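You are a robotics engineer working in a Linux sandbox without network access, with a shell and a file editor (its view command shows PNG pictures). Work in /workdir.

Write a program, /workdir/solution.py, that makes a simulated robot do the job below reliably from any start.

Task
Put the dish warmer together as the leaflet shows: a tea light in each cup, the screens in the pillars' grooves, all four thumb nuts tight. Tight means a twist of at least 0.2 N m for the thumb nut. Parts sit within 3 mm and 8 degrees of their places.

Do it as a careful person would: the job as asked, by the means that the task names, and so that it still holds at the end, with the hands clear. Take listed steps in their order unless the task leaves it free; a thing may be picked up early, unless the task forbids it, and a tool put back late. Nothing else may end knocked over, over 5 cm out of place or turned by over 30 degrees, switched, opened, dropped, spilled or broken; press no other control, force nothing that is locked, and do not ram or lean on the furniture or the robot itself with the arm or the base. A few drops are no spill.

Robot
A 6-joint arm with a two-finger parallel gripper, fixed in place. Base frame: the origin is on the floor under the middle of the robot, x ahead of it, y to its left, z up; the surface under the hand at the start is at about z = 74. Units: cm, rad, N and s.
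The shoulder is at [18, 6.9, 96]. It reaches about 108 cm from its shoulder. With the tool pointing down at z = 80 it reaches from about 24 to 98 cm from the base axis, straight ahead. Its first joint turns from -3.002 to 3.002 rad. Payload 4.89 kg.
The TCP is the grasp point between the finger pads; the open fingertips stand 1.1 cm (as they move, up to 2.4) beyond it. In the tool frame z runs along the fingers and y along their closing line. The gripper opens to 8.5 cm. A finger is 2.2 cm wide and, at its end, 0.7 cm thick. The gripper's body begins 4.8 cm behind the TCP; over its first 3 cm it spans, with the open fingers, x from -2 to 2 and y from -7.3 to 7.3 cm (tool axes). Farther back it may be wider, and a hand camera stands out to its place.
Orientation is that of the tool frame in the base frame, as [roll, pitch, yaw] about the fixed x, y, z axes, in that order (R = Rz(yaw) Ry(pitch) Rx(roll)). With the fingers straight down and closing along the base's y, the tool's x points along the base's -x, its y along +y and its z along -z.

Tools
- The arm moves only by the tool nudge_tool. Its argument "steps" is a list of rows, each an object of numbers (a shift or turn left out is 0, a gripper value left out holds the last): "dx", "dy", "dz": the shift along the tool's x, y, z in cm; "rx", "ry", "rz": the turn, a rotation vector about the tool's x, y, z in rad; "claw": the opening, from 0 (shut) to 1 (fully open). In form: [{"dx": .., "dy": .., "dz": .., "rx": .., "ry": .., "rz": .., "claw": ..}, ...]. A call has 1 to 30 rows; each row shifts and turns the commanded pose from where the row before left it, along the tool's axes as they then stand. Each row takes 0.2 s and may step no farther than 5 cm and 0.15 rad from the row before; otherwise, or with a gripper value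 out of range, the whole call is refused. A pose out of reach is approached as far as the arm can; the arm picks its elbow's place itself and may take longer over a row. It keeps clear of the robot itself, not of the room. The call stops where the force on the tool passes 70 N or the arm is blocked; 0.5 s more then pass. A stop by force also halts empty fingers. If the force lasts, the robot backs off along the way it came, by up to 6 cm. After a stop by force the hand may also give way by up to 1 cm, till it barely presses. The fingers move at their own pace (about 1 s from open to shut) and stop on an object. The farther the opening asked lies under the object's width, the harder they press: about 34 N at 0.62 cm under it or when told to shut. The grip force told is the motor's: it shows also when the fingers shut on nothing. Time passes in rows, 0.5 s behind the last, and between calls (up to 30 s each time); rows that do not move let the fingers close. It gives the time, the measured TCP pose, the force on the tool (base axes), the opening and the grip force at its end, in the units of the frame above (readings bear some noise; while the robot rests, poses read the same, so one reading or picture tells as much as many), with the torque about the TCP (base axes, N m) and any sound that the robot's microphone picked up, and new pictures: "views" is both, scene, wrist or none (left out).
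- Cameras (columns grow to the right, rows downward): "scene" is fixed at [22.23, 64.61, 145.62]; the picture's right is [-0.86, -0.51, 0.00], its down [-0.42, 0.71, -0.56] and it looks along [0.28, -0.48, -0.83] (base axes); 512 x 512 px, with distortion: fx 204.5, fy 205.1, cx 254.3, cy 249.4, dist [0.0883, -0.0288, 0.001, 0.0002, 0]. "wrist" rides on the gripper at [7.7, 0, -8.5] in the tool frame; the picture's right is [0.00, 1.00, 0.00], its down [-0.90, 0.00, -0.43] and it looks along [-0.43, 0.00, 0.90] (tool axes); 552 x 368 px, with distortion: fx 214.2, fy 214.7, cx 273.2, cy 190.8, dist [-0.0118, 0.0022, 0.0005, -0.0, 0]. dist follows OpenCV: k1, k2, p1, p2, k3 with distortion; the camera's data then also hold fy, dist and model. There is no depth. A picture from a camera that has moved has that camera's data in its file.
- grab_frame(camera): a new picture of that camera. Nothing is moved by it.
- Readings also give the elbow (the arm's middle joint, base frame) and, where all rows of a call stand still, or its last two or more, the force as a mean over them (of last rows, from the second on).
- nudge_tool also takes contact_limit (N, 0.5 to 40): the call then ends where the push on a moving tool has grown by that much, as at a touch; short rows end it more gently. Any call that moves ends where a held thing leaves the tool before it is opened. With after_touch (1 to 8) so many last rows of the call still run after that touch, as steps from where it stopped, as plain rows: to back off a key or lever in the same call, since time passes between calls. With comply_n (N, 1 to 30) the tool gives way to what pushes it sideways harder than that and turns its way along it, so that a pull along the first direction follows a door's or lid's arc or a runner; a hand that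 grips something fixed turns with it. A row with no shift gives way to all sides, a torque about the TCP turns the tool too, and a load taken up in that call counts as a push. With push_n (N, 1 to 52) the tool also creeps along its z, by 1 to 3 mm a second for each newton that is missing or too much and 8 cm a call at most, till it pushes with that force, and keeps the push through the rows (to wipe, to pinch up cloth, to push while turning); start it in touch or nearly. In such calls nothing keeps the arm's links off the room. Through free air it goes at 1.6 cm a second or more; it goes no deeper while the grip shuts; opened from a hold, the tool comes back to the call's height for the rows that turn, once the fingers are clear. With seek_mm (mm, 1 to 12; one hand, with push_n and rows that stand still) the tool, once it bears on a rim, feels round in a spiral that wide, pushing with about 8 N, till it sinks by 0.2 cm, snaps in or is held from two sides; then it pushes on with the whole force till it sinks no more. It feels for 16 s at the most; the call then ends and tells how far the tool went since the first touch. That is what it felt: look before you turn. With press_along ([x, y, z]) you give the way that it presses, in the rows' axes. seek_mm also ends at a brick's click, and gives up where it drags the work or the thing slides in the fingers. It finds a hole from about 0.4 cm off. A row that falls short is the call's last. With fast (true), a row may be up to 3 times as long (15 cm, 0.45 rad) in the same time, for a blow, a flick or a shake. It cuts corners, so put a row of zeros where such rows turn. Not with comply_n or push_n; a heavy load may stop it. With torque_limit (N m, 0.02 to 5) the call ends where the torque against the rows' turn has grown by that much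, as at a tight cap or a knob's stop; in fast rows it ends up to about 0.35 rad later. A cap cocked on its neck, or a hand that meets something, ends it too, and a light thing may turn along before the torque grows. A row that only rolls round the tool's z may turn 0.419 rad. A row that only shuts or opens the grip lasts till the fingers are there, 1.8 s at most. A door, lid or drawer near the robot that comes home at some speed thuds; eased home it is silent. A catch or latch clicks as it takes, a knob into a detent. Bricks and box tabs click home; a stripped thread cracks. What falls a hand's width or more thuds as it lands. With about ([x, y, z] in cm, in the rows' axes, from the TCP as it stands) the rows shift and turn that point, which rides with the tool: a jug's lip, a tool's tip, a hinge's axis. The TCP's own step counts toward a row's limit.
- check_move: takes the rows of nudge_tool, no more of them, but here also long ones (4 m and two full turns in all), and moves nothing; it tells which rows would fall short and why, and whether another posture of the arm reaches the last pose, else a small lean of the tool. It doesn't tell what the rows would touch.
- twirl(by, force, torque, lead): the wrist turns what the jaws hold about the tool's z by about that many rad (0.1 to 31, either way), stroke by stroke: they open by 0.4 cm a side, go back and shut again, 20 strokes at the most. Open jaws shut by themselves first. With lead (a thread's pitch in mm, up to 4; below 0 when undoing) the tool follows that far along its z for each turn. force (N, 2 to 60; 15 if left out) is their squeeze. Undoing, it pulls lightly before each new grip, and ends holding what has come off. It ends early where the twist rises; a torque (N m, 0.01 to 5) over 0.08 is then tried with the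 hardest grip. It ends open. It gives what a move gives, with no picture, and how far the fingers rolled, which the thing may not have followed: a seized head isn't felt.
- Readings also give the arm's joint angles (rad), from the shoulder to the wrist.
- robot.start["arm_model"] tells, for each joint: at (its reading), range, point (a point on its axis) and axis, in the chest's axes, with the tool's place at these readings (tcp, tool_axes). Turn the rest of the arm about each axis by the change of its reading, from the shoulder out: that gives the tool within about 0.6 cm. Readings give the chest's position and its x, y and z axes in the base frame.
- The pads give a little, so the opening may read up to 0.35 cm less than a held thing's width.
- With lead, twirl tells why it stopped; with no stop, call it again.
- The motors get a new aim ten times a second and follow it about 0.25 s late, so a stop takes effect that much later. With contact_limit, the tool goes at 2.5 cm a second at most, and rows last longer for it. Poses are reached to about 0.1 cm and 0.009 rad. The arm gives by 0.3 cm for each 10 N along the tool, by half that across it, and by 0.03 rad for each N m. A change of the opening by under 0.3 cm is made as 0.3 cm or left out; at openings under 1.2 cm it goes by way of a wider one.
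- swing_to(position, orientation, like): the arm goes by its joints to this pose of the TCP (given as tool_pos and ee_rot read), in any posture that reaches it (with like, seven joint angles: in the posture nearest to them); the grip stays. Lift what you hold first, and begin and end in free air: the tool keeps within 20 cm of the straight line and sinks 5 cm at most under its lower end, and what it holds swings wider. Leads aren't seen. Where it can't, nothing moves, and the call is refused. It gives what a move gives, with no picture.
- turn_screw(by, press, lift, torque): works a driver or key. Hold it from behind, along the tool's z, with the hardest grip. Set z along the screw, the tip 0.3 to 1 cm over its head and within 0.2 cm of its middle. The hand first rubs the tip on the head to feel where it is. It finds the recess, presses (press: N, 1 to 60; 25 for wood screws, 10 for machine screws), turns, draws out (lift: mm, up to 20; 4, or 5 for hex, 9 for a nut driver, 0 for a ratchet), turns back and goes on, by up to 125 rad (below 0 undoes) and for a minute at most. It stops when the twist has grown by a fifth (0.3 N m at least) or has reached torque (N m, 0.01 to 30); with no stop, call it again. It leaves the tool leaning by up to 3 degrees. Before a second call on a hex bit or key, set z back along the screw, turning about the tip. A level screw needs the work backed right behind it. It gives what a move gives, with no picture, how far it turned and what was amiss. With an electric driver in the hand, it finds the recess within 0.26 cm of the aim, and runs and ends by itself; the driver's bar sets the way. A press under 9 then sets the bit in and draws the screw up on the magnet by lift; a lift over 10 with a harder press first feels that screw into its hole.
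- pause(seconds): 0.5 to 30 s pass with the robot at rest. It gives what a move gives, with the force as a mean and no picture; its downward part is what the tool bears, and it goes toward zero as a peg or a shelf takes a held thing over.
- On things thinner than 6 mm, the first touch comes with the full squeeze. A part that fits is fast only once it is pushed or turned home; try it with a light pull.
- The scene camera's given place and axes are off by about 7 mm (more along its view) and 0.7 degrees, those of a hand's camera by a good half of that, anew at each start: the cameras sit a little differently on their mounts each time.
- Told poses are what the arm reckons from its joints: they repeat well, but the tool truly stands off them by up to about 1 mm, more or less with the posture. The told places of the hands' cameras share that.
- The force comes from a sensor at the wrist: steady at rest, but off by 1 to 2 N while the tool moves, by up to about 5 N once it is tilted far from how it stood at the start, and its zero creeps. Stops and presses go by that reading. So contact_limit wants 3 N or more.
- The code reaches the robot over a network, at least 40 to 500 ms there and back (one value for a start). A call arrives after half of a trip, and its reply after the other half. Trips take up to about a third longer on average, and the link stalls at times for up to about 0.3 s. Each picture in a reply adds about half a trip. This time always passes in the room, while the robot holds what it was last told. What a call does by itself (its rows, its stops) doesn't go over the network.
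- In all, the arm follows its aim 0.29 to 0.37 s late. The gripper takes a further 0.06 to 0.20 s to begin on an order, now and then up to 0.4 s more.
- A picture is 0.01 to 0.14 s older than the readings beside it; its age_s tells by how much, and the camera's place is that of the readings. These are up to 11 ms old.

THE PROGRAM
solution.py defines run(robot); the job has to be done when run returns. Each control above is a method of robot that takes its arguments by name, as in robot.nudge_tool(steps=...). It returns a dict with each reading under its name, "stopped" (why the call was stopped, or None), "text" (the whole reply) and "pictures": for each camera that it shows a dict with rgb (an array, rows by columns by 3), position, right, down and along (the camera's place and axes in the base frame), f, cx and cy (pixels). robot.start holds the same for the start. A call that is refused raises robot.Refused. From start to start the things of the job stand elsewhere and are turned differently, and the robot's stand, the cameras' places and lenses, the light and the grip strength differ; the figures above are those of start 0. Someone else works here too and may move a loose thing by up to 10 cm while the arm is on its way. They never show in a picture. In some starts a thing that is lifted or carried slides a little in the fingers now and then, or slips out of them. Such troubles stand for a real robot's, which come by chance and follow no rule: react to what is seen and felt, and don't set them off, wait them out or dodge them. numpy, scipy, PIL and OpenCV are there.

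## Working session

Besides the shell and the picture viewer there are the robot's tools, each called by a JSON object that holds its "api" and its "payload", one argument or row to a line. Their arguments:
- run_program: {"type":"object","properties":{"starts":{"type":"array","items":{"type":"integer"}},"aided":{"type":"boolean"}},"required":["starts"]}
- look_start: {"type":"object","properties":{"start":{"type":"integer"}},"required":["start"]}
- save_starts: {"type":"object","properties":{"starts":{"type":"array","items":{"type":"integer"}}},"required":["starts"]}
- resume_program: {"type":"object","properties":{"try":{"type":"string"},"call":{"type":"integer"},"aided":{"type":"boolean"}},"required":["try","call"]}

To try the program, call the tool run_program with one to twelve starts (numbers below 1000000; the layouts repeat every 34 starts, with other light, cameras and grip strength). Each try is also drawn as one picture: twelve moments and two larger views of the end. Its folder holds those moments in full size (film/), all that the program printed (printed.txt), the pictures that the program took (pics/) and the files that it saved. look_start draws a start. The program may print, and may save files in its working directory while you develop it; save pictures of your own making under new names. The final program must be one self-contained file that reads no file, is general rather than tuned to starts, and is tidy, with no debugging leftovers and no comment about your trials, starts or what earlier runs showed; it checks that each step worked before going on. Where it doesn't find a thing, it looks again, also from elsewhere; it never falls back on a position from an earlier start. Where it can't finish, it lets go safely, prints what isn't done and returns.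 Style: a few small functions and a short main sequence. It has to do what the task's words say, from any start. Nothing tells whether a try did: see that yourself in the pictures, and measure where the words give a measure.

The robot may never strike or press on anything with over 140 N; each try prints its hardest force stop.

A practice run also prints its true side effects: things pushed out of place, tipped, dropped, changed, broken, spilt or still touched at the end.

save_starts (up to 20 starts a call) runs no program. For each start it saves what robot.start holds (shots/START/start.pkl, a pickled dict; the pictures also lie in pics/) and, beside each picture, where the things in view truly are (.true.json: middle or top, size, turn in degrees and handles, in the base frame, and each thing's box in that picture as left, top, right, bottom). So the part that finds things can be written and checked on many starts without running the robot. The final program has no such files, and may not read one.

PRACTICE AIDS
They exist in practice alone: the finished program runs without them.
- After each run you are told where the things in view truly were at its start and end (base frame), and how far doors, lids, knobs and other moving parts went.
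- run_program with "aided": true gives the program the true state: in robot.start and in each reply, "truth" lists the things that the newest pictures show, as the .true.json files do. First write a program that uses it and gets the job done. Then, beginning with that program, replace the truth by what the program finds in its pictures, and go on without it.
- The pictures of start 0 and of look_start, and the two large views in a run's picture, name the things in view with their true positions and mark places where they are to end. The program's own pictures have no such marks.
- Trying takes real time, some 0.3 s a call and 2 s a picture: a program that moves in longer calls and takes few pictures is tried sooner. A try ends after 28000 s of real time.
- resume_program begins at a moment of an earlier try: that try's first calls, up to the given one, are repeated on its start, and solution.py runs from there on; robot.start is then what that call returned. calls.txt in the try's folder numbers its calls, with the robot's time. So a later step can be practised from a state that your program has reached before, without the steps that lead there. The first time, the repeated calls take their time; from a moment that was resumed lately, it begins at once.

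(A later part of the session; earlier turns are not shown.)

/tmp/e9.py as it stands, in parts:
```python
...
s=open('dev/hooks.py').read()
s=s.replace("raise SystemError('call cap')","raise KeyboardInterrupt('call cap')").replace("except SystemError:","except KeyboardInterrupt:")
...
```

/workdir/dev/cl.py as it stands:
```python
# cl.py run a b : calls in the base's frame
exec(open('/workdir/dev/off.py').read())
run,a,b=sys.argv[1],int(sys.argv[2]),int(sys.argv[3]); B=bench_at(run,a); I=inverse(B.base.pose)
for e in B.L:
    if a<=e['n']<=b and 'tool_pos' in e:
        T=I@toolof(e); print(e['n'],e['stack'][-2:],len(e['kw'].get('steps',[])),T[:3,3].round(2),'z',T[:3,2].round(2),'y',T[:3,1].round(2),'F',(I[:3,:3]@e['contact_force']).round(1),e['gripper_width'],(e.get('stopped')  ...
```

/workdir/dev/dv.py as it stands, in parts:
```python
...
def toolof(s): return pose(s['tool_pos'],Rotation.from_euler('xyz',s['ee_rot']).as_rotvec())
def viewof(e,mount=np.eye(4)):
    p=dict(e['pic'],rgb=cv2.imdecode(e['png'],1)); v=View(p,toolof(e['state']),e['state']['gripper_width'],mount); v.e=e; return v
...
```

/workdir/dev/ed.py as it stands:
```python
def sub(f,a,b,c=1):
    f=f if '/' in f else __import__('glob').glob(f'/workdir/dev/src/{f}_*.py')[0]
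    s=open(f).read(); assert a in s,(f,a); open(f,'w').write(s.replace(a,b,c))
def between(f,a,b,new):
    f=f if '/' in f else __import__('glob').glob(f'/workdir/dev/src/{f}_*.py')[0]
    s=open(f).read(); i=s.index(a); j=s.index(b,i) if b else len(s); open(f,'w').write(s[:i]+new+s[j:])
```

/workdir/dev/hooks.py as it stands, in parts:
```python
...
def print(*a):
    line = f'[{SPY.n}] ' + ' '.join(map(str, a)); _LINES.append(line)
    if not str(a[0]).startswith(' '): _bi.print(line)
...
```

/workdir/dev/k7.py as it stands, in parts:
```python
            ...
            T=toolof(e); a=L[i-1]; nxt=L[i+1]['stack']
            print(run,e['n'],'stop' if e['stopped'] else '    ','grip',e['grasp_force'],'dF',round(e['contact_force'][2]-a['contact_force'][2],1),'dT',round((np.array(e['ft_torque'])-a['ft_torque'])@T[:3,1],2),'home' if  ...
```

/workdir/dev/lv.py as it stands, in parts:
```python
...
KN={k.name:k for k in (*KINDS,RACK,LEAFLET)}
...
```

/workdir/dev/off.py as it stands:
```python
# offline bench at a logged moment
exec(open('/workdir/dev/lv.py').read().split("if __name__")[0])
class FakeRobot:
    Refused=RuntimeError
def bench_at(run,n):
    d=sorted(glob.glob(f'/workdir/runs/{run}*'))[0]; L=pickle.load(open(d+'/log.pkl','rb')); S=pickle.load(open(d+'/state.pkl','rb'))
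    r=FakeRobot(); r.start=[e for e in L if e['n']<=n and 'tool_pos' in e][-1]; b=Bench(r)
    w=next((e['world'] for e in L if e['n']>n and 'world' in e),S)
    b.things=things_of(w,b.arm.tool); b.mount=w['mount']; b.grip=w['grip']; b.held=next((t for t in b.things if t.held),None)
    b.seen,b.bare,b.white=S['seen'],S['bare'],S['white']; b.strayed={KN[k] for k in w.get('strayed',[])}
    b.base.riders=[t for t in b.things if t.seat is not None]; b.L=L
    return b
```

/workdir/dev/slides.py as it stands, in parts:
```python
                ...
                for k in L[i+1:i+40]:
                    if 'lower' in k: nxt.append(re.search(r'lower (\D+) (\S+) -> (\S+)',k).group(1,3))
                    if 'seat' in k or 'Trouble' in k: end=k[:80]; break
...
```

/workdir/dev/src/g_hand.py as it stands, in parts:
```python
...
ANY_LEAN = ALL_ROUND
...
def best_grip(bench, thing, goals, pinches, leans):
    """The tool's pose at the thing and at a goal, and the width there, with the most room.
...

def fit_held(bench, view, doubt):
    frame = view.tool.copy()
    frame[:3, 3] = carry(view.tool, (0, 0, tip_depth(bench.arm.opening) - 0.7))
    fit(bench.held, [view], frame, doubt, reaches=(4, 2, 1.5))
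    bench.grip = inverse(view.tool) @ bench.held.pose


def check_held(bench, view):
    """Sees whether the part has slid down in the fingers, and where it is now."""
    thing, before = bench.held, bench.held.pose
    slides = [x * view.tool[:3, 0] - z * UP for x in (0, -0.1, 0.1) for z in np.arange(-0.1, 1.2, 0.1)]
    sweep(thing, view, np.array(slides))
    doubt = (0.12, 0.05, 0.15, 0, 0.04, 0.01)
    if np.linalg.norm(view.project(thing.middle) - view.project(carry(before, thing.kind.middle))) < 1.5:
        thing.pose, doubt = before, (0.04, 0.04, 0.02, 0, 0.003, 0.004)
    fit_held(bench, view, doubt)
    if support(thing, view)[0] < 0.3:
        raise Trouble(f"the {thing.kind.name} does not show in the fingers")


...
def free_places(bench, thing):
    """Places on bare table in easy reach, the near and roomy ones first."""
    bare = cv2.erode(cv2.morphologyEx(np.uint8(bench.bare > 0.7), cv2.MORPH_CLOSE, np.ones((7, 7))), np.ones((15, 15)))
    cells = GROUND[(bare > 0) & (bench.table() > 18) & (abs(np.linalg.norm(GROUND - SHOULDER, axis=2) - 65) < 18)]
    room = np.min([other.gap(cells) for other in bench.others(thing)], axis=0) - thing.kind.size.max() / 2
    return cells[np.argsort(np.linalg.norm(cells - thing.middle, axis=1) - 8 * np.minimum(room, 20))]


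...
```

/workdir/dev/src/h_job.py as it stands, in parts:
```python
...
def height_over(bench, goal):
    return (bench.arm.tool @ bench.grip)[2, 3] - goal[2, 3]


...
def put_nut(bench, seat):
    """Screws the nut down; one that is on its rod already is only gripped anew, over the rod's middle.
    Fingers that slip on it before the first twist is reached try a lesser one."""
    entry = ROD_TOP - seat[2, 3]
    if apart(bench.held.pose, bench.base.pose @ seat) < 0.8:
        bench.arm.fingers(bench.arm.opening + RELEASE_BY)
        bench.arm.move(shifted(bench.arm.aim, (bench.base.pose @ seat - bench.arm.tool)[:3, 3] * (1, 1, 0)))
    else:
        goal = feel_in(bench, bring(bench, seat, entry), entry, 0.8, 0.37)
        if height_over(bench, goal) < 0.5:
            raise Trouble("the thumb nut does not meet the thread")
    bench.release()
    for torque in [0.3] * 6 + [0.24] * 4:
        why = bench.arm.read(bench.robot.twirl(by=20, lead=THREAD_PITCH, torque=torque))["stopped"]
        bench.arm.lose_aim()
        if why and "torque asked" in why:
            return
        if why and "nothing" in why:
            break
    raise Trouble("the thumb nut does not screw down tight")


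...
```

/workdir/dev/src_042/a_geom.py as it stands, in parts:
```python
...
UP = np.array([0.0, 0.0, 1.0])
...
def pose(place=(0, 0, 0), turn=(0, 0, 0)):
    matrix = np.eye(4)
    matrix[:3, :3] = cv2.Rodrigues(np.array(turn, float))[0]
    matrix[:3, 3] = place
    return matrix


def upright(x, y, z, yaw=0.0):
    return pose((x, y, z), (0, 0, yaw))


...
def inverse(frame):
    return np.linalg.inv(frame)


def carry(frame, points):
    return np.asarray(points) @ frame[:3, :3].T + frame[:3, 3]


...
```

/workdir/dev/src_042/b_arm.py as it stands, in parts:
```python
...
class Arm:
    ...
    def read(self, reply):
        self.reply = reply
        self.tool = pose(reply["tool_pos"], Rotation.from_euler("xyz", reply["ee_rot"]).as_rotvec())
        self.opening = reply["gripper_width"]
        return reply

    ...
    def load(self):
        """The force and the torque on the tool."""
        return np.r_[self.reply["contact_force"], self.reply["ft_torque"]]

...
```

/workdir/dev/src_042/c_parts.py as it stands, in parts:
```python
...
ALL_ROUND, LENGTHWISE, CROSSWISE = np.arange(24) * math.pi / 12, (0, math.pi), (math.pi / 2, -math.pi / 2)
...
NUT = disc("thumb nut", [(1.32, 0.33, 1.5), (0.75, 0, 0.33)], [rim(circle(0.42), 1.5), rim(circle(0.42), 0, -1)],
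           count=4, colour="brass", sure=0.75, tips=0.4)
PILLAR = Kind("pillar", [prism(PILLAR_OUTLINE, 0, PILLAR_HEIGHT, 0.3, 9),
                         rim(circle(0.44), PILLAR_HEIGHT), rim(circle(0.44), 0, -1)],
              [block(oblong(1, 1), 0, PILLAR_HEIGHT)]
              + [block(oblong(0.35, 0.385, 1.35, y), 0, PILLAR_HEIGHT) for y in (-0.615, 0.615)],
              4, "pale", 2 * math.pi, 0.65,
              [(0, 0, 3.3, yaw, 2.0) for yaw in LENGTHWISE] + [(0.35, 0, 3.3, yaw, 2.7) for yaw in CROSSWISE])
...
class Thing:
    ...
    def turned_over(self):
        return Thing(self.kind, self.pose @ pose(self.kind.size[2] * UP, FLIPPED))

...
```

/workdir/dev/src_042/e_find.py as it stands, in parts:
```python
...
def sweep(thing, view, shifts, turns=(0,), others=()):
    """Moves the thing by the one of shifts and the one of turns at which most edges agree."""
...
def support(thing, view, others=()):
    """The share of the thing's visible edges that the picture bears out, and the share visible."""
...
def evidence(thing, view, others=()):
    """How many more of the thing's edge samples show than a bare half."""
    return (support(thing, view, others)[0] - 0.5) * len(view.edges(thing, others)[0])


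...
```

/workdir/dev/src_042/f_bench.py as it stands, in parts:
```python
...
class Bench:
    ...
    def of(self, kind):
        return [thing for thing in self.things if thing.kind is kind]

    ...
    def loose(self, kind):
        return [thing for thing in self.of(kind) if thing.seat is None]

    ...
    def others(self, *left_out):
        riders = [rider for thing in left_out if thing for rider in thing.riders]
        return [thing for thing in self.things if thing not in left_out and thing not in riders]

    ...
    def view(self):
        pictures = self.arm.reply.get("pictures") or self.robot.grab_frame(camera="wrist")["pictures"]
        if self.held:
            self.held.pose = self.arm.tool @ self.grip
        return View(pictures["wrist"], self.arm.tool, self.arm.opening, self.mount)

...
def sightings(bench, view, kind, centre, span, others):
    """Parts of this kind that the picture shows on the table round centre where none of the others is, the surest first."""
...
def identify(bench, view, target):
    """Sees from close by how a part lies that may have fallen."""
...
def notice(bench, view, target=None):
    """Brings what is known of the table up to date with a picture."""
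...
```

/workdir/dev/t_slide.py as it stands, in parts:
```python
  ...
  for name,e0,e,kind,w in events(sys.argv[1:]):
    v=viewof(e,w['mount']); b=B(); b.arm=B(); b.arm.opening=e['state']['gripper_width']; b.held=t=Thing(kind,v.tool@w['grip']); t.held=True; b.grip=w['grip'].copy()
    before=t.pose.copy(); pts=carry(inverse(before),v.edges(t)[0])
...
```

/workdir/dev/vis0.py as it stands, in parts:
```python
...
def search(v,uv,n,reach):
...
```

View /workdir/dev/out/a.jpg

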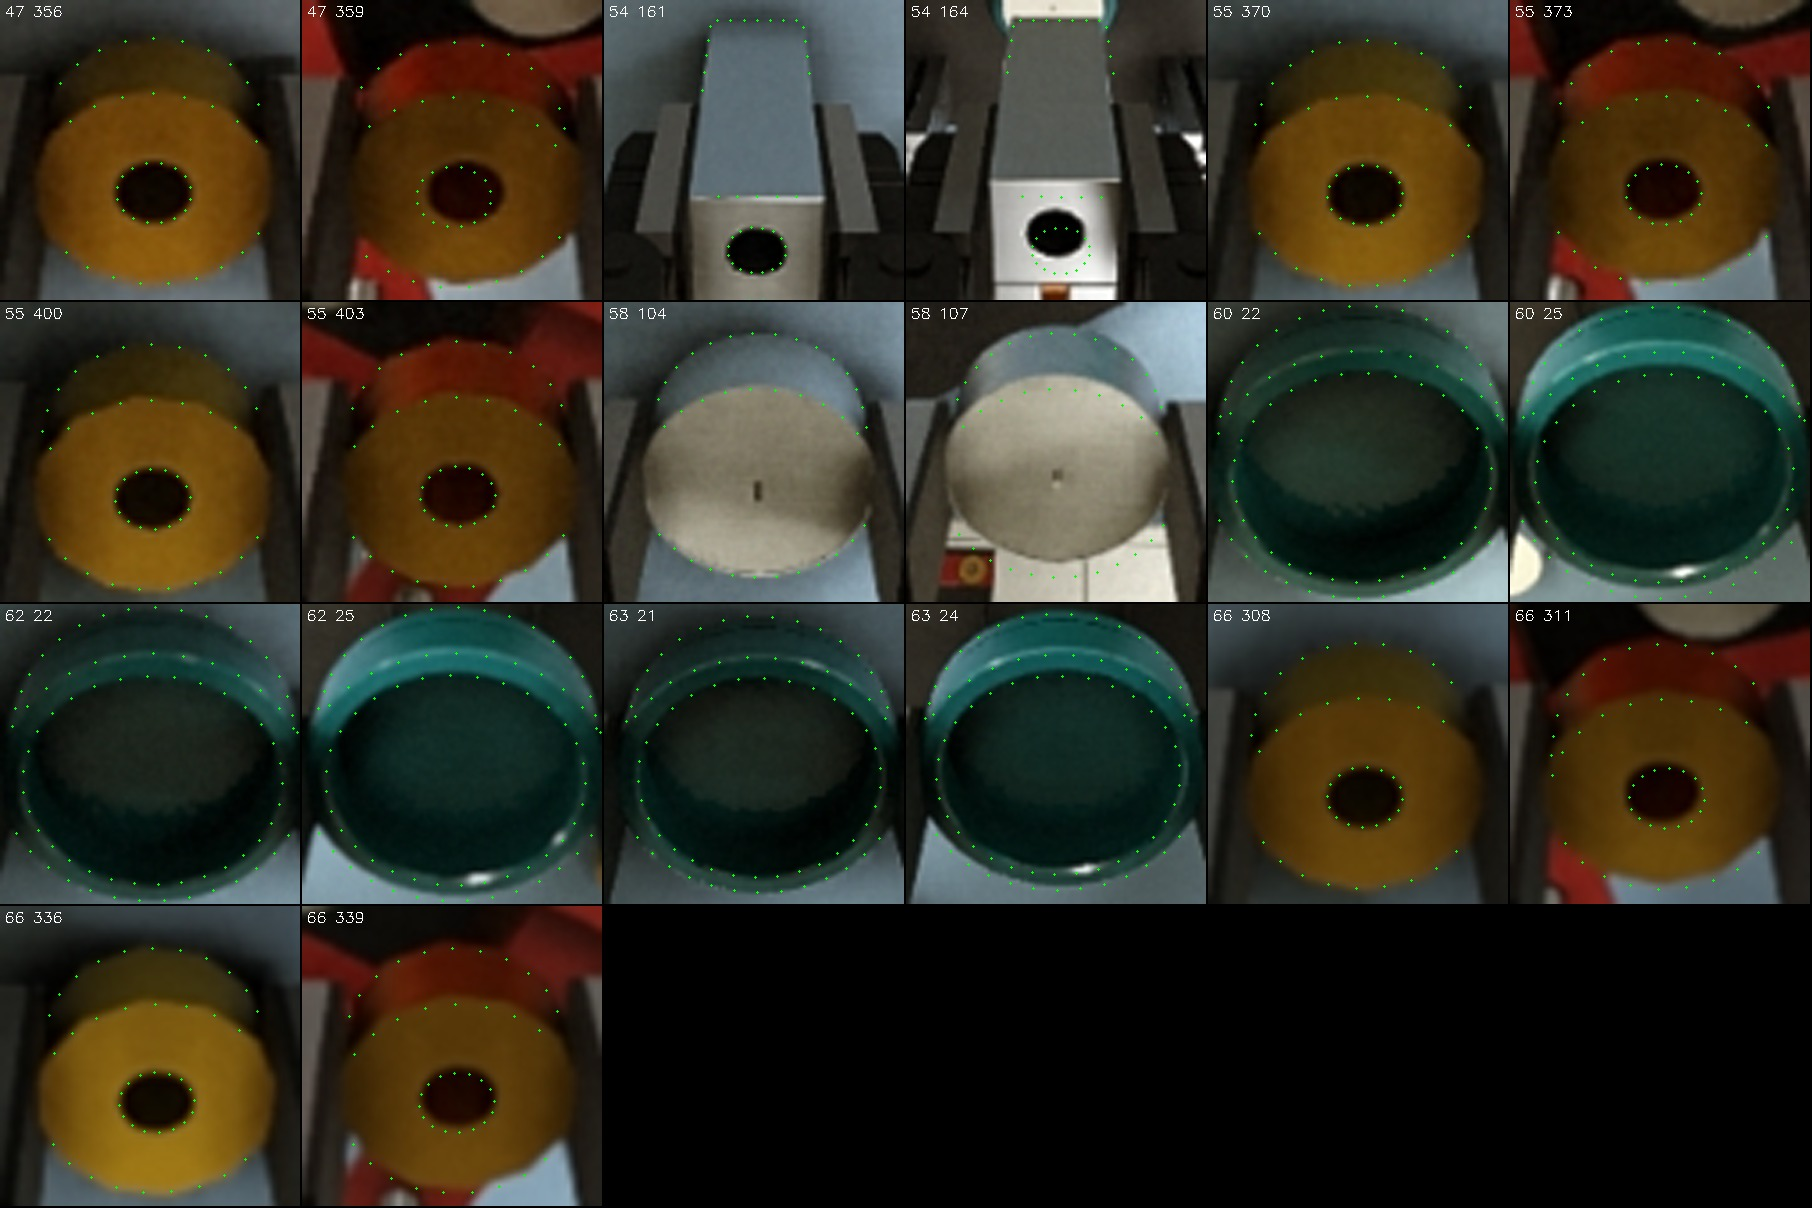

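```bash
cd /workdir; cat > /tmp/p3.py <<'EOF'
exec(open('/workdir/dev/off.py').read())
import os
for d in sorted(sum((glob.glob(f'/workdir/runs/{r}_*') for r in ('020','021','022','026','027','033','041')),[])):
    L=pickle.load(open(d+'/log.pkl','rb')); P=[e for e in L if 'png' in e and e.get('truth')]
    for e0,e in zip(P,P[1:]):
        h=[t for t in e.get('world',{}).get('things',[]) if t[3]]
        if h and 'bring' in e['stack'] and 'bring' not in e0['stack'] and h[0][0]!='screen':
            kind=KN[h[0][0]]; out=[]
            for x in (e0,e):
                T=toolof(x['state']); tr=[t for t in x['truth'] if NAMES.get(t['name']) is kind]
                if not tr: break
                t=min(tr,key=lambda t:math.dist(t['centre'],T[:3,3])); out.append((carry(inverse(T),t['centre']),t.get('tilt')))
            if len(out)==2 and 0.17<np.linalg.norm(out[1][0]-out[0][0])<3:
                print(os.path.basename(d),e['n'],kind.name,(out[1][0]-out[0][0]).round(2),out[0][1],out[1][1])
EOF
timeout 570 python /tmp/p3.py
```

```text
020_start3 24 cup [ 0.11  0.14 -0.  ] 0 1
021_start2 130 pillar [ 0.1  -0.14  0.01] 0 0
021_start2 146 pillar [-0.13 -0.17  0.05] 0 0
021_start5 25 cup [ 0.12 -0.15  0.1 ] 0 0
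021_start8 285 grate [0.04 0.04 0.39] 0 0
022_start0 220 pillar [ 0.14 -0.09 -0.09] 0 0
022_start1 47 cup [-0.04 -0.02  0.4 ] 0 0
022_start11 298 thumb nut [-0.12  0.02  0.13] 0 1
022_start2 57 cup [0.13 0.11 0.08] 0 0
022_start2 73 tea light [-0.09  0.14 -0.04] 0 0
022_start2 129 pillar [ 0.1  -0.21  0.03] 0 0
022_start2 293 thumb nut [-0.12  0.1   0.09] 1 1
022_start5 25 cup [ 0.07 -0.18  0.06] 0 0
022_start5 217 pillar [-0.19 -0.02  0.31] 0 3
022_start9 28 cup [ 0.2  -0.01  0.23] 0 0
022_start9 140 pillar [ 0.04 -0.16  0.36] 0 0
022_start9 158 pillar [-0.08  0.03  0.5 ] 0 4
022_start9 264 grate [0.04 0.08 0.3 ] 0 0
026_start10 207 tea light [0.03 0.04 0.28] 0 2
027_start2 201 tea light [-0.16  0.08  0.06] 0 0
027_start2 434 tea light [0.19 0.04 0.06] 0 0
027_start2 469 pillar [-0.21 -0.11 -0.06] 0 0
027_start2 507 pillar [ 0.18 -0.15 -0.05] 0 0
027_start2 595 pillar [-0.14  0.22 -0.04] 0 0
027_start2 649 pillar [ 0.18 -0.21 -0.04] 0 0
027_start2 676 pillar [-0.12  0.14  0.01] 0 0
027_start2 715 pillar [ 0.08 -0.17 -0.05] 0 0
027_start8 111 tea light [-0.01 -0.04  0.41] 0 0
033_start1 25 cup [-0.06 -0.05  0.63] 0 0
033_start1 126 tea light [-0.02  0.02  0.65] 0 0
033_start1 157 pillar [0.05 0.02 0.34] 0 0
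033_start3 44 cup [0.14 0.1  0.08] 0 0
041_start10 90 tea light [-0.04 -0.09  0.36] 0 0
041_start10 105 tea light [ 0.03 -0.05  0.27] 0 0
041_start11 166 pillar [0.13 0.11 0.05] 0 0
041_start2 25 cup [-0.05  0.14  0.12] 0 0
041_start8 106 tea light [0.   0.06 0.44] 0 0
041_start9 25 cup [0.21 0.01 0.08] 0 1
041_start9 41 cup [-0.15 -0.13  0.03] 0 0
041_start9 83 tea light [ 0.14 -0.08  0.21] 0 0
041_start9 160 pillar [ 0.16  0.07 -0.05] 0 1
041_start9 176 pillar [-0.01  0.09  0.23] 1 0
```

```bash
cd /workdir; cat > /tmp/e11.py <<'EOF'
import sys; sys.path.insert(0,'dev')
from ed import *
between('g','    slides = [x * view.tool','    fit_held(bench, view, doubt)\n    if support(thing, view)[0] < 0.3','''    sweep(thing, view, np.outer(np.arange(0, 1.2, 0.1), -UP))
    doubt = (0.03, 0.04, 0.15, 0, 0.04 if thing.kind is PILLAR else 0.005, 0.01)
    if before[2, 3] - thing.pose[2, 3] < 0.15:
        thing.pose, doubt = before, (0.03, 0.04, 0.03, 0, 0.003, 0.004)
''')
sub('h','''entry, 0.8, 0.37)
        if height_over(bench, goal) < 0.5:''','''entry, 1.1, 0.37)
        if height_over(bench, goal) < 0.3:''')
EOF
python /tmp/e11.py; timeout 570 python dev/t_slide.py 044 028 | cut -c1-200; sed -n '/\[7[0-9]\]/p' runs/044_start61/lines.txt | head; python dev/cl.py 044_start61 68 80 | cut -c1-200
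```

```text
028_start47 122 tea light [ 0.03 -0.17  0.14] [-0.    -0.     0.001] px 3.4 3.9 
028_start47 154 pillar [-0.13 -0.07  0.28] [-0.    -0.031 -0.004] px 3.4 5.9 
028_start47 292 grate [-0.06  0.05 -0.06] [ 0.    -0.004  0.002] px 1.8 2.5 
028_start47 359 thumb nut [0.   0.12 0.06] [-0.    -0.001 -0.   ] px 2.2 2.4 
028_start49 58 cup [-0.05 -0.02 -0.06] [-0.    -0.001  0.   ] px 1.3 1.4 
028_start49 180 pillar [ 0.03 -0.06  0.07] [ 0.    -0.003 -0.005] px 1.7 2.3 
028_start50 58 cup [-0.04  0.06 -0.06] [ 0.    -0.002 -0.   ] px 1.7 1.8 
028_start50 104 tea light [-0.08  0.09 -0.06] [-0.    -0.002 -0.   ] px 2.4 2.6 
028_start50 149 pillar [-0.09 -0.01  0.34] [ 0.    -0.021 -0.003] px 4.0 6.5 
028_start51 59 cup [-0.08  0.02 -0.06] [-0.    -0.001 -0.   ] px 1.8 1.9 
028_start51 276 thumb nut [-0.08 -0.04 -0.06] [ 0. -0. -0.] px 1.8 1.9 
028_start51 300 thumb nut [-0.07  0.06 -0.05] [-0. -0. -0.] px 1.8 1.9 
028_start52 25 cup [ 0.04 -0.03  0.1 ] [ 0.    -0.002  0.   ] px 1.7 1.9 
028_start53 202 pillar [-0.03 -0.01  0.15] [-0.    -0.007 -0.004] px 2.1 2.8 
028_start54 85 tea light [-0.01  0.01  0.15] [-0.    -0.001 -0.   ] px 1.3 1.6 
028_start54 130 pillar [ 0.07 -0.09  0.28] [-0.     0.017 -0.006] px 2.9 4.0 
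028_start54 164 pillar [-0.1  -0.08  0.41] [ 0.    -0.021 -0.001] px 4.5 5.8 
028_start55 25 cup [ 0.02 -0.    0.09] [0. 0. 0.] px 1.2 1.4 
028_start55 83 tea light [-0.  -0.   0.1] [-0.    -0.002 -0.   ] px 1.1 1.3 
028_start55 373 thumb nut [ 0.01 -0.01  0.07] [-0.    -0.002  0.   ] px 0.9 1.0 
028_start56 72 cup [0.01 0.1  0.06] [-0.    -0.004 -0.   ] px 2.2 2.5 
028_start56 321 thumb nut [-0.08 -0.01 -0.07] [-0.    -0.001 -0.   ] px 2.1 2.2 
044_start58 107 tea light [-0.03 -0.01  0.4 ] [ 0.    -0.002 -0.   ] px 3.5 4.4 
044_start60 25 cup [ 0.01 -0.06  0.23] [-0.    -0.006 -0.   ] px 3.0 3.4 
044_start60 57 cup [-0.06 -0.03 -0.07] [-0.    -0.003 -0.   ] px 1.6 1.7 
044_start60 328 thumb nut [-0.12 -0.   -0.09] [-0.  0.  0.] px 2.8 2.9 
044_start61 117 tea light [-0.01 -0.01  0.26] [ 0.    -0.003 -0.   ] px 2.4 3.0 
044_start61 186 pillar [0.06 0.07 0.28] [-0.     0.013  0.005] px 3.2 4.6 
044_start62 25 cup [-0.   -0.02  0.14] [ 0.    -0.003 -0.   ] px 1.5 1.8 
044_start62 88 tea light [ 0.01 -0.03  0.17] [ 0.    -0.001  0.   ] px 2.0 2.4 
044_start62 167 pillar [-0.11 -0.06 -0.06] [ 0.    -0.003 -0.001] px 2.4 2.8 
044_start63 24 cup [0.01 0.05 0.11] [-0.    -0.001 -0.   ] px 1.5 1.7 
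044_start64 60 cup [-0.06  0.11 -0.07] [-0.    -0.002  0.   ] px 2.7 2.9 
044_start65 73 tea light [-0.02  0.04  0.4 ] [ 0. -0.  0.] px 3.5 4.5 
044_start65 88 tea light [-0.04 -0.01  0.24] [-0.    -0.001  0.   ] px 1.7 2.4 
044_start65 173 pillar [-0.07  0.07  0.29] [ 0.    -0.015  0.008] px 3.1 4.9 
044_start66 29 cup [ 0.02 -0.04  0.08] [ 0.    -0.002  0.   ] px 1.4 1.5 
044_start66 45 cup [-0.1  -0.01 -0.05] [-0. -0.  0.] px 2.0 2.2 
044_start66 61 cup [-0.06 -0.03 -0.06] [ 0.    -0.002  0.   ] px 1.5 1.5 
044_start66 77 tea light [-0.02 -0.04  0.19] [0.    0.001 0.   ] px 1.8 2.3 
[70]     base [ 0.01 -0.01] 0.002 [0.78 0.52]
[70]   seat cup True [-0.03  0.02 -0.01] [ 0.017 -0.015 -0.   ] 0.99
[75] Trouble: the fingers shut to 3.4 cm on the tea light.
[79]     base [0.05 0.01] 0.0001 [0.85 0.94]
68 ['install', 'let_go'] 2 [6.88 0.07 3.99] z [ 0. -0. -1.] y [ 0. -1.  0.] F [-0.5  0.2  1.3] 5.85 
69 ['install', 'let_go'] 6 [ 6.84  0.05 11.  ] z [ 0. -0. -1.] y [ 0. -1.  0.] F [-0.2 -0.5 -0.1] 5.85 
70 ['install', 'check_seat'] 19 [ 7.98 -1.62 14.08] z [-0.  0. -1.] y [ 0.81  0.59 -0.  ] F [-0.4 -0.1 -0.5] 8.51 
71 ['take_one', 'take'] 17 [32.86 28.53 13.06] z [-0.  0. -1.] y [-0.04 -1.   -0.  ] F [-0.3 -0.1  0.6] 5.52 
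72 ['take_one', 'take'] 3 [32.85 28.49 10.07] z [ 0.  0. -1.] y [-0.04 -1.   -0.  ] F [-0.3  0.5  0.9] 5.52 
73 ['take_one', 'take'] 1 [32.4  28.35  9.96] z [ 0.  0. -1.] y [-0.04 -1.   -0.  ] F [0.  0.  0.5] 5.52 
74 ['take_one', 'take'] 5 [32.4  28.4   3.02] z [ 0.  0. -1.] y [-0.04 -1.   -0.  ] F [-0.2 -0.1  1.1] 5.52 
75 ['take', 'shut_on'] 2 [32.4  28.39  3.03] z [ 0.  0. -1.] y [-0.04 -1.   -0.  ] F [-0.1 -0.3  1.3] 3.44 
76 ['free_hand', 'let_go'] 2 [32.4  28.39  3.03] z [ 0.  0. -1.] y [-0.04 -1.   -0.  ] F [-0.2 -0.1  1.2] 4.51 
77 ['free_hand', 'let_go'] 6 [32.43 28.36  9.97] z [ 0.  0. -1.] y [-0.04 -1.   -0.  ] F [ 0.2  0.3 -0.1] 4.51 
78 ['look_again', 'look_below'] 5 [29.43 28.46 20.01] z [ 0.  0. -1.] y [-0.04 -1.   -0.  ] F [-0.2  0.6 -0.6] 8.51 
79 ['recover', 'look_again'] 12 [-2.93 -0.63 26.98] z [-0.  0. -1.] y [ 0.21 -0.98 -0.  ] F [-0.4  0.3  0.5] 8.51 
80 ['take_one', 'take'] 9 [28.37 17.24 13.01] z [-0. -0. -1.] y [-0.53 -0.85  0.  ] F [-0.7  0.1  0.3] 5.52 
```

```bash
cd /workdir; python dev/lv.py 044_start61 3 1 70-82
```

```text
(no output)
```

View /workdir/dev/out/a.jpg

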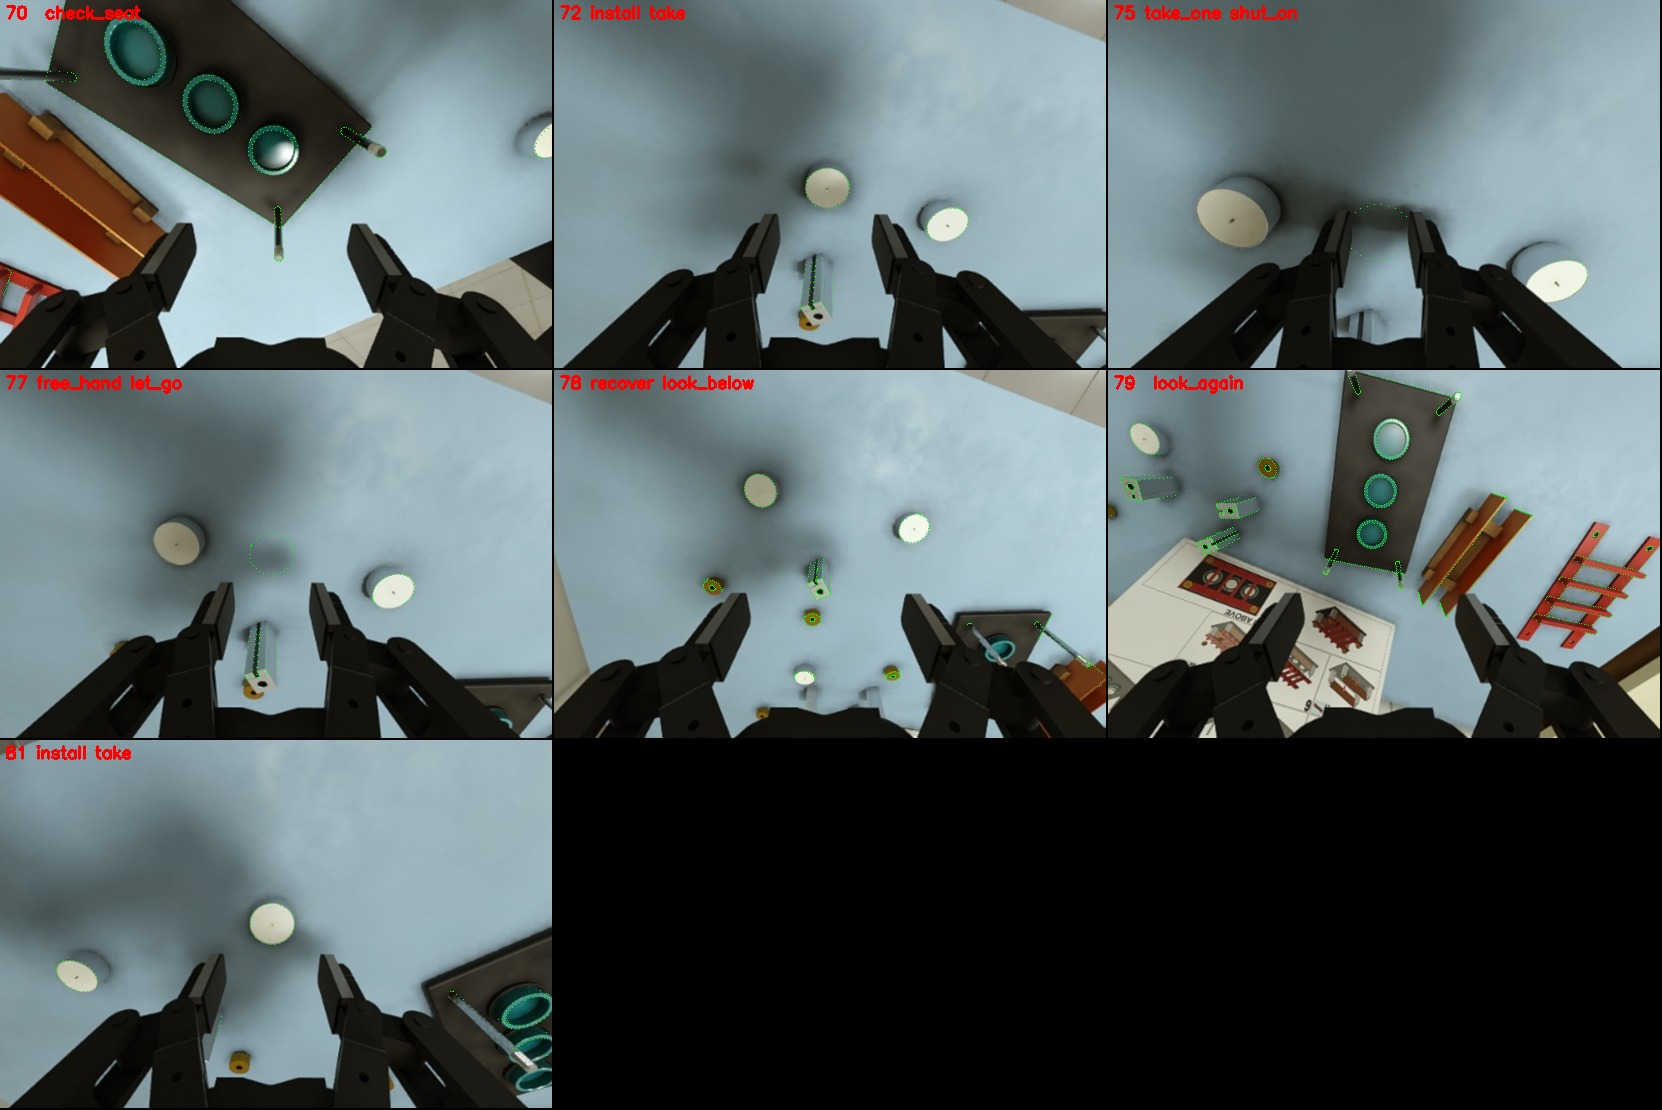

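```bash
cd /workdir; python - <<'EOF'
import sys; sys.path.insert(0,'dev')
from ed import *
sub('g','before, (0.03, 0.04, 0.03, 0, 0.003, 0.004)','before, (0.04, 0.04, 0.02, 0, 0.003, 0.004)')
import pickle,glob,collections,re,numpy as np
W=collections.defaultdict(list); N=collections.defaultdict(collections.Counter)
for d in sorted(glob.glob('runs/044_*')+glob.glob('runs/028_*')):
    L=pickle.load(open(d+'/log.pkl','rb'))
    for e in L:
        if e['stack'][-1:]==['shut_on']: W[round(e['gripper_width']*4)/4].append((e['gripper_width'],e['grasp_force']))
    c=0
    for l in open(d+'/lines.txt'):
        m=re.search(r'lower (\D+) (\S+) -> (\S+)',l)
        if m and float(m[2])>-0.4: c+=1
        m=re.search(r'seat (\D+) (True|False)',l)
        if m and c: N[m[1]][c]+=1; c=0
        if 'Trouble' in l: c=0
for k in sorted(W): a=np.array(W[k]); print(k,len(a),a.min(0),a.max(0))
for k in N: print(k,sorted(N[k].items()))
EOF
```

```text
0.25 50 [ 0.26 17.4 ] [ 0.29 39.4 ]
1.0 8 [ 0.99 24.7 ] [ 1.01 43.9 ]
2.0 73 [ 1.99 21.5 ] [ 2.02 44.  ]
2.5 13 [ 2.58 24.8 ] [ 2.62 44.  ]
2.75 79 [ 2.64 24.4 ] [ 2.81 43.7 ]
3.5 1 [3.44 0.1 ] [3.44 0.1 ]
3.75 65 [3.71 6.9 ] [ 3.77 19.9 ]
4.75 71 [ 4.71 21.4 ] [ 4.81 42.3 ]
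5.5 18 [ 5.51 24.8 ] [ 5.54 43.1 ]
cup [(1, 55), (2, 3), (3, 2)]
tea light [(1, 59), (2, 1)]
pillar [(1, 65), (2, 9), (3, 3), (4, 2), (5, 1)]
screen [(1, 24), (2, 2), (3, 6), (4, 1), (5, 1), (6, 1), (7, 1)]
grate [(1, 13), (2, 2)]
thumb nut [(1, 46), (2, 1), (3, 6), (4, 4), (5, 3)]
```

```bash
cd /workdir; sed -n '/\[38[0-9]\]/,/\[44[5-9]\]/p' runs/044_start58/lines.txt | cut -c1-120 | head -30; python dev/lv.py 044_start58 6 1.3 165,90,385,290 388-440
```

```text
[382]     lower thumb nut 0.4 -> 0.72 True [-0.1, 0.3, -0.2] [-0.09, -0.01, 0.0]
[388]     base [ 0.01 -0.02] 0.0003 [0.8  0.58]
[388]   seat thumb nut True [-0.02 -0.02  0.12] [ 0.009 -0.002  0.   ] 0.95
[388] fetch thumb nut [ 49.8 -66.9  74.8] up [ 0.  0. -1.]
[397] fetch thumb nut [ 49.  -67.7  75.3] up [-0.7  0.7 -0. ]
[415] fetch thumb nut [ 49.  -68.2  75.3] up [-1.  0.  0.]
[424] fetch thumb nut [ 48.2 -68.1  74.8] up [ 0.  0. -1.]
[432] fetch thumb nut [ 47.5 -68.5  75.3] up [-0.7  0.7 -0. ]
[449]     held [ 0.    0.01 -0.  ] [ 0.    -0.001 -0.   ] [0.86 0.78] at [-0.07 -0.04  2.8 ]
```

View /workdir/dev/out/a.jpg

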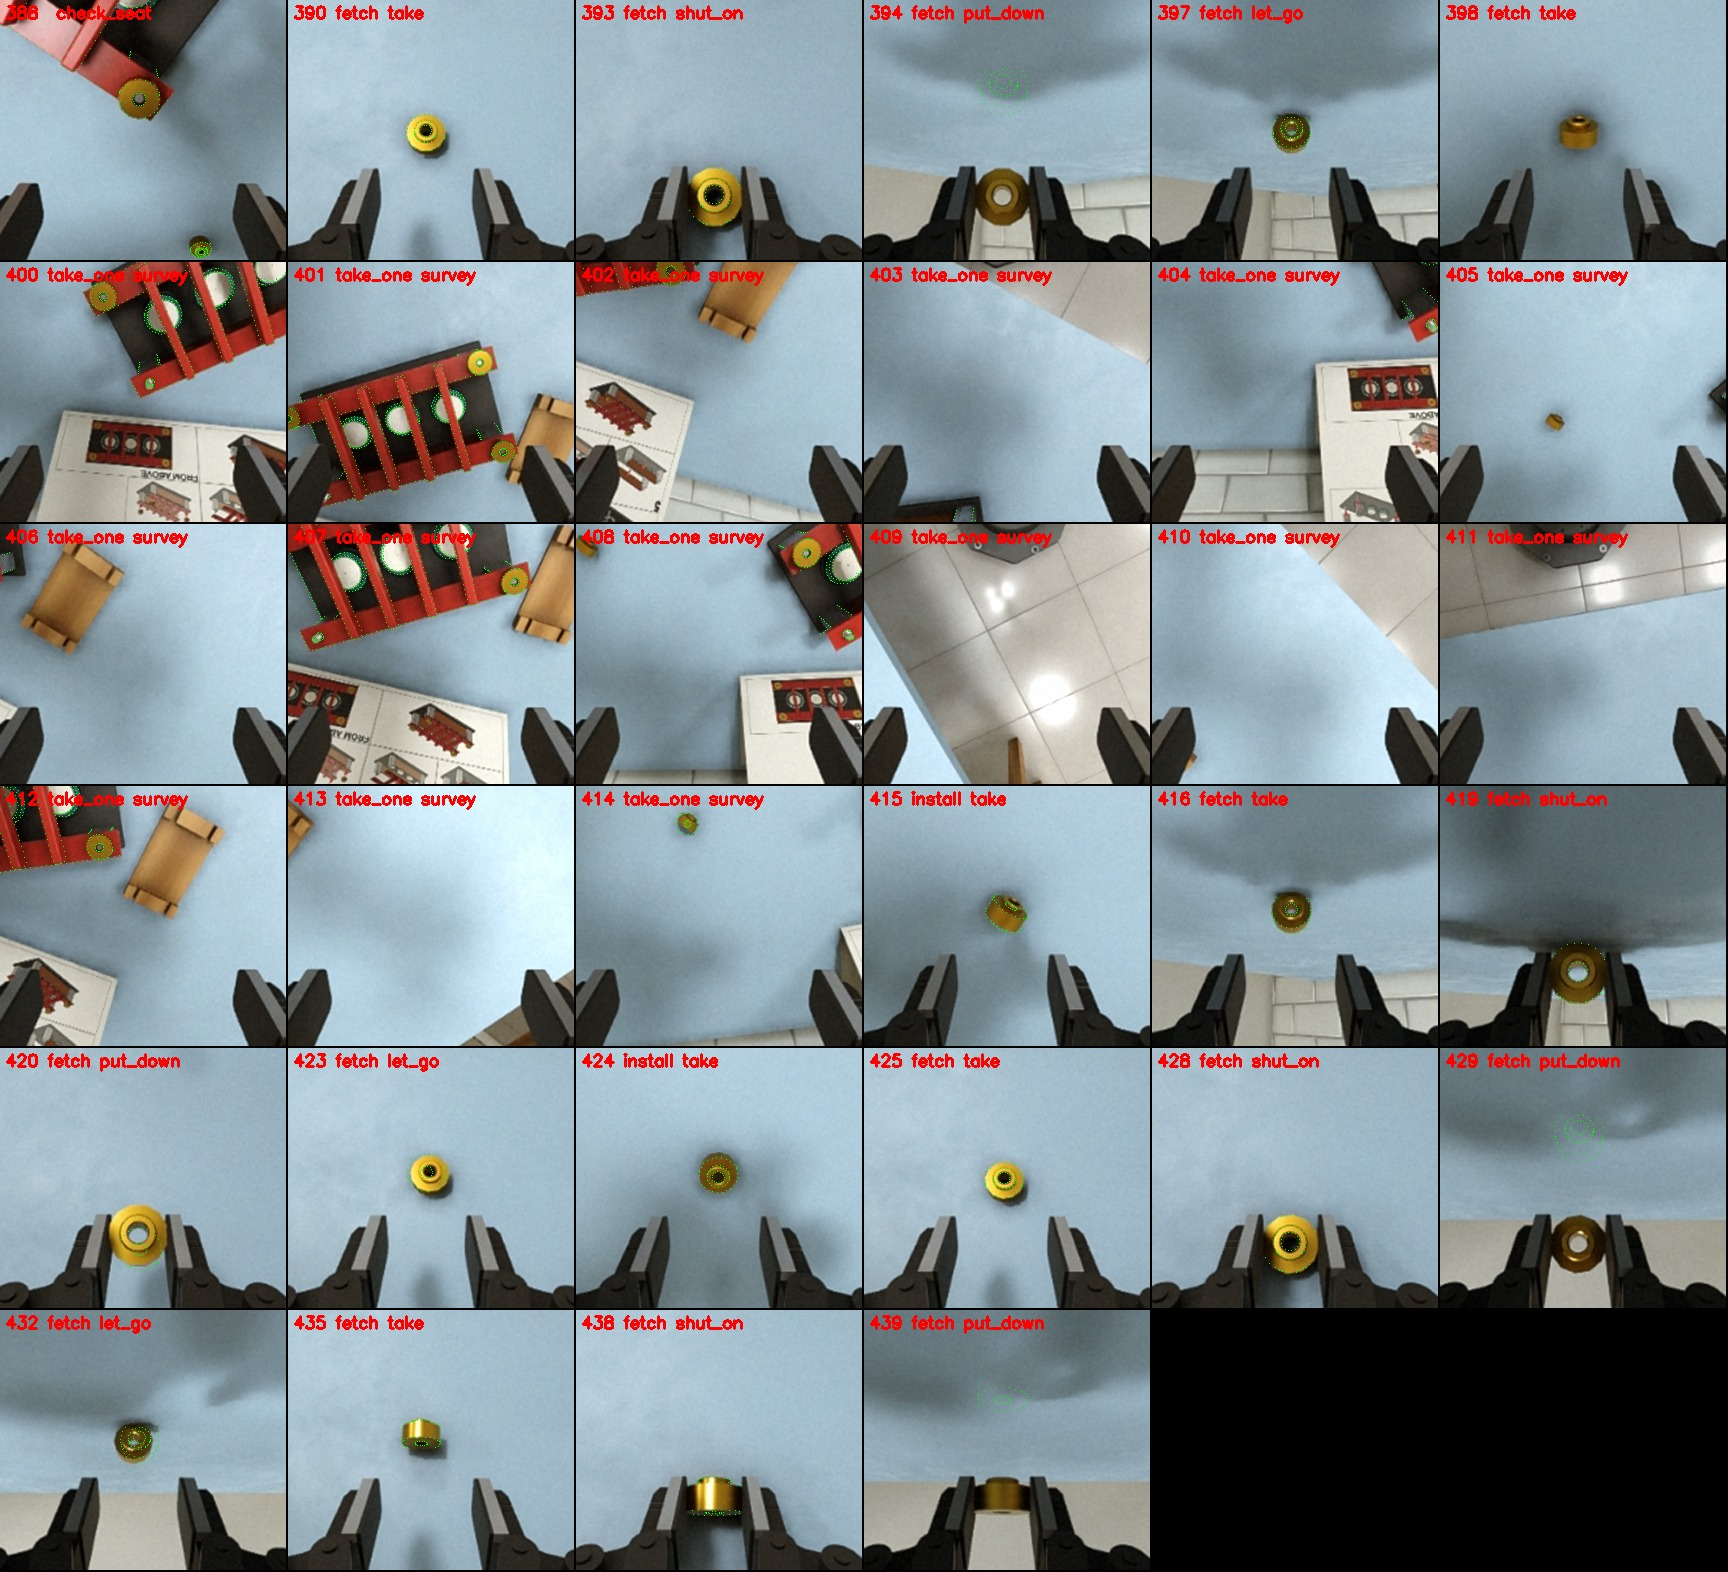

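```bash
cd /workdir; cat > /tmp/p4.py <<'EOF'
exec(open('/workdir/dev/off.py').read())
b=bench_at('044_start58',397); t=b.loose(NUT)[0]; print(t.middle,t.up,t.pose[:3,2])
E={e['n']:e for e in b.L if 'png' in e}
for e in b.L:
    if 396<=e['n']<=400: print(e['n'],e['stack'],e['tool_pos'])
v=viewof(E[398],b.mount); b.arm.read(E[398])
o=b.others(t)
print([(s.middle,s.up,s.pose[:3,2],evidence(s,v,o),evidence(s.turned_over(),v,o)) for s in sightings(b,v,NUT,t.middle,3,o)])
identify(b,v,t); print(t.middle,t.up,t.pose[:3,2],support(t,v,o))
notice(b,v,t); print(t in b.things,t.middle,t.up,t.pose[:3,2],support(t,v,o))
place=free_places(b,t)[0]; print(place)
print(best_grip(b,t,[upright(*place,yaw) for yaw in ALL_ROUND[::3]],NUT.pinches,ANY_LEAN))
for n in (415,416,419,435,438):
    b=bench_at('044_start58',n); t=b.of(NUT); t=[x for x in t if x.seat is None][0]; v=viewof(E[n],b.mount); o=b.others(t)
    if t.held: t.pose=v.tool@b.grip
    ov=t.turned_over(); ov.held=t.held
    eye=v.camera[:3,3]-t.middle
    print(n,t.held,round(eye@t.pose[:3,2]/np.linalg.norm(eye),2),evidence(t,v,o),evidence(ov,v,o),support(t,v,o),support(ov,v,o))
EOF
python /tmp/p4.py
```

```text
[ 48.982 -67.744  75.305] [-0.706  0.708 -0.004] [ 0.001 -1.    -0.004]
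396 ['install', 'take_one', 'fetch', 'fetch', 'put_down', 'let_go'] [49.01, -65.78, 76.48]
397 ['install', 'take_one', 'fetch', 'fetch', 'put_down', 'let_go'] [48.98, -60.85, 81.4]
398 ['install', 'take_one', 'fetch', 'fetch', 'take'] [48.98, -67.77, 83.77]
399 ['install', 'take_one', 'pick_out', 'survey'] [48.99, -67.74, 87.24]
400 ['install', 'take_one', 'pick_out', 'survey'] [73.39, -50.15, 104.03]
[(array([ 48.931, -68.234,  75.325]), array([-1.,  0.,  0.]), array([0.016, 1.   , 0.   ]), np.float64(15.860674120929016), np.float64(-5.9592332043095535))]
[ 48.931 -68.234  75.325] [-1.  0. -0.] [-0.016 -1.    -0.   ] (np.float64(0.43070659064756334), np.float64(1.0))
True [ 48.931 -67.934  75.325] [-1.  0. -0.] [-0.014 -1.    -0.   ] (np.float64(0.7344522496116808), np.float64(1.0))
[ 48. -68.  74.]
None
415 False 0.37 10.516659679218412 -13.74959627445952 (np.float64(0.6724042570363674), np.float64(1.0)) (np.float64(0.3419586635119595), np.float64(1.0))
416 False 0.94 9.265972178040105 8.257641874633233 (np.float64(0.6781917726546174), np.float64(1.0)) (np.float64(0.5960190915655027), np.float64(1.0))
419 True 0.99 13.585932339631299 18.890794633585433 (np.float64(0.8019096075473622), np.float64(0.8490566037735849)) (np.float64(0.7453349952413693), np.float64(0.9058823529411765))
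435 False 0.36 13.93013394457244 -18.47656373157715 (np.float64(0.7246795797511684), np.float64(1.0)) (np.float64(0.28762570423474537), np.float64(1.0))
438 True 0.15 8.658161433526619 -24.18386612609813 (np.float64(0.6546100255986896), np.float64(0.7887323943661971)) (np.float64(0.1775484516520249), np.float64(0.8522727272727273))
```

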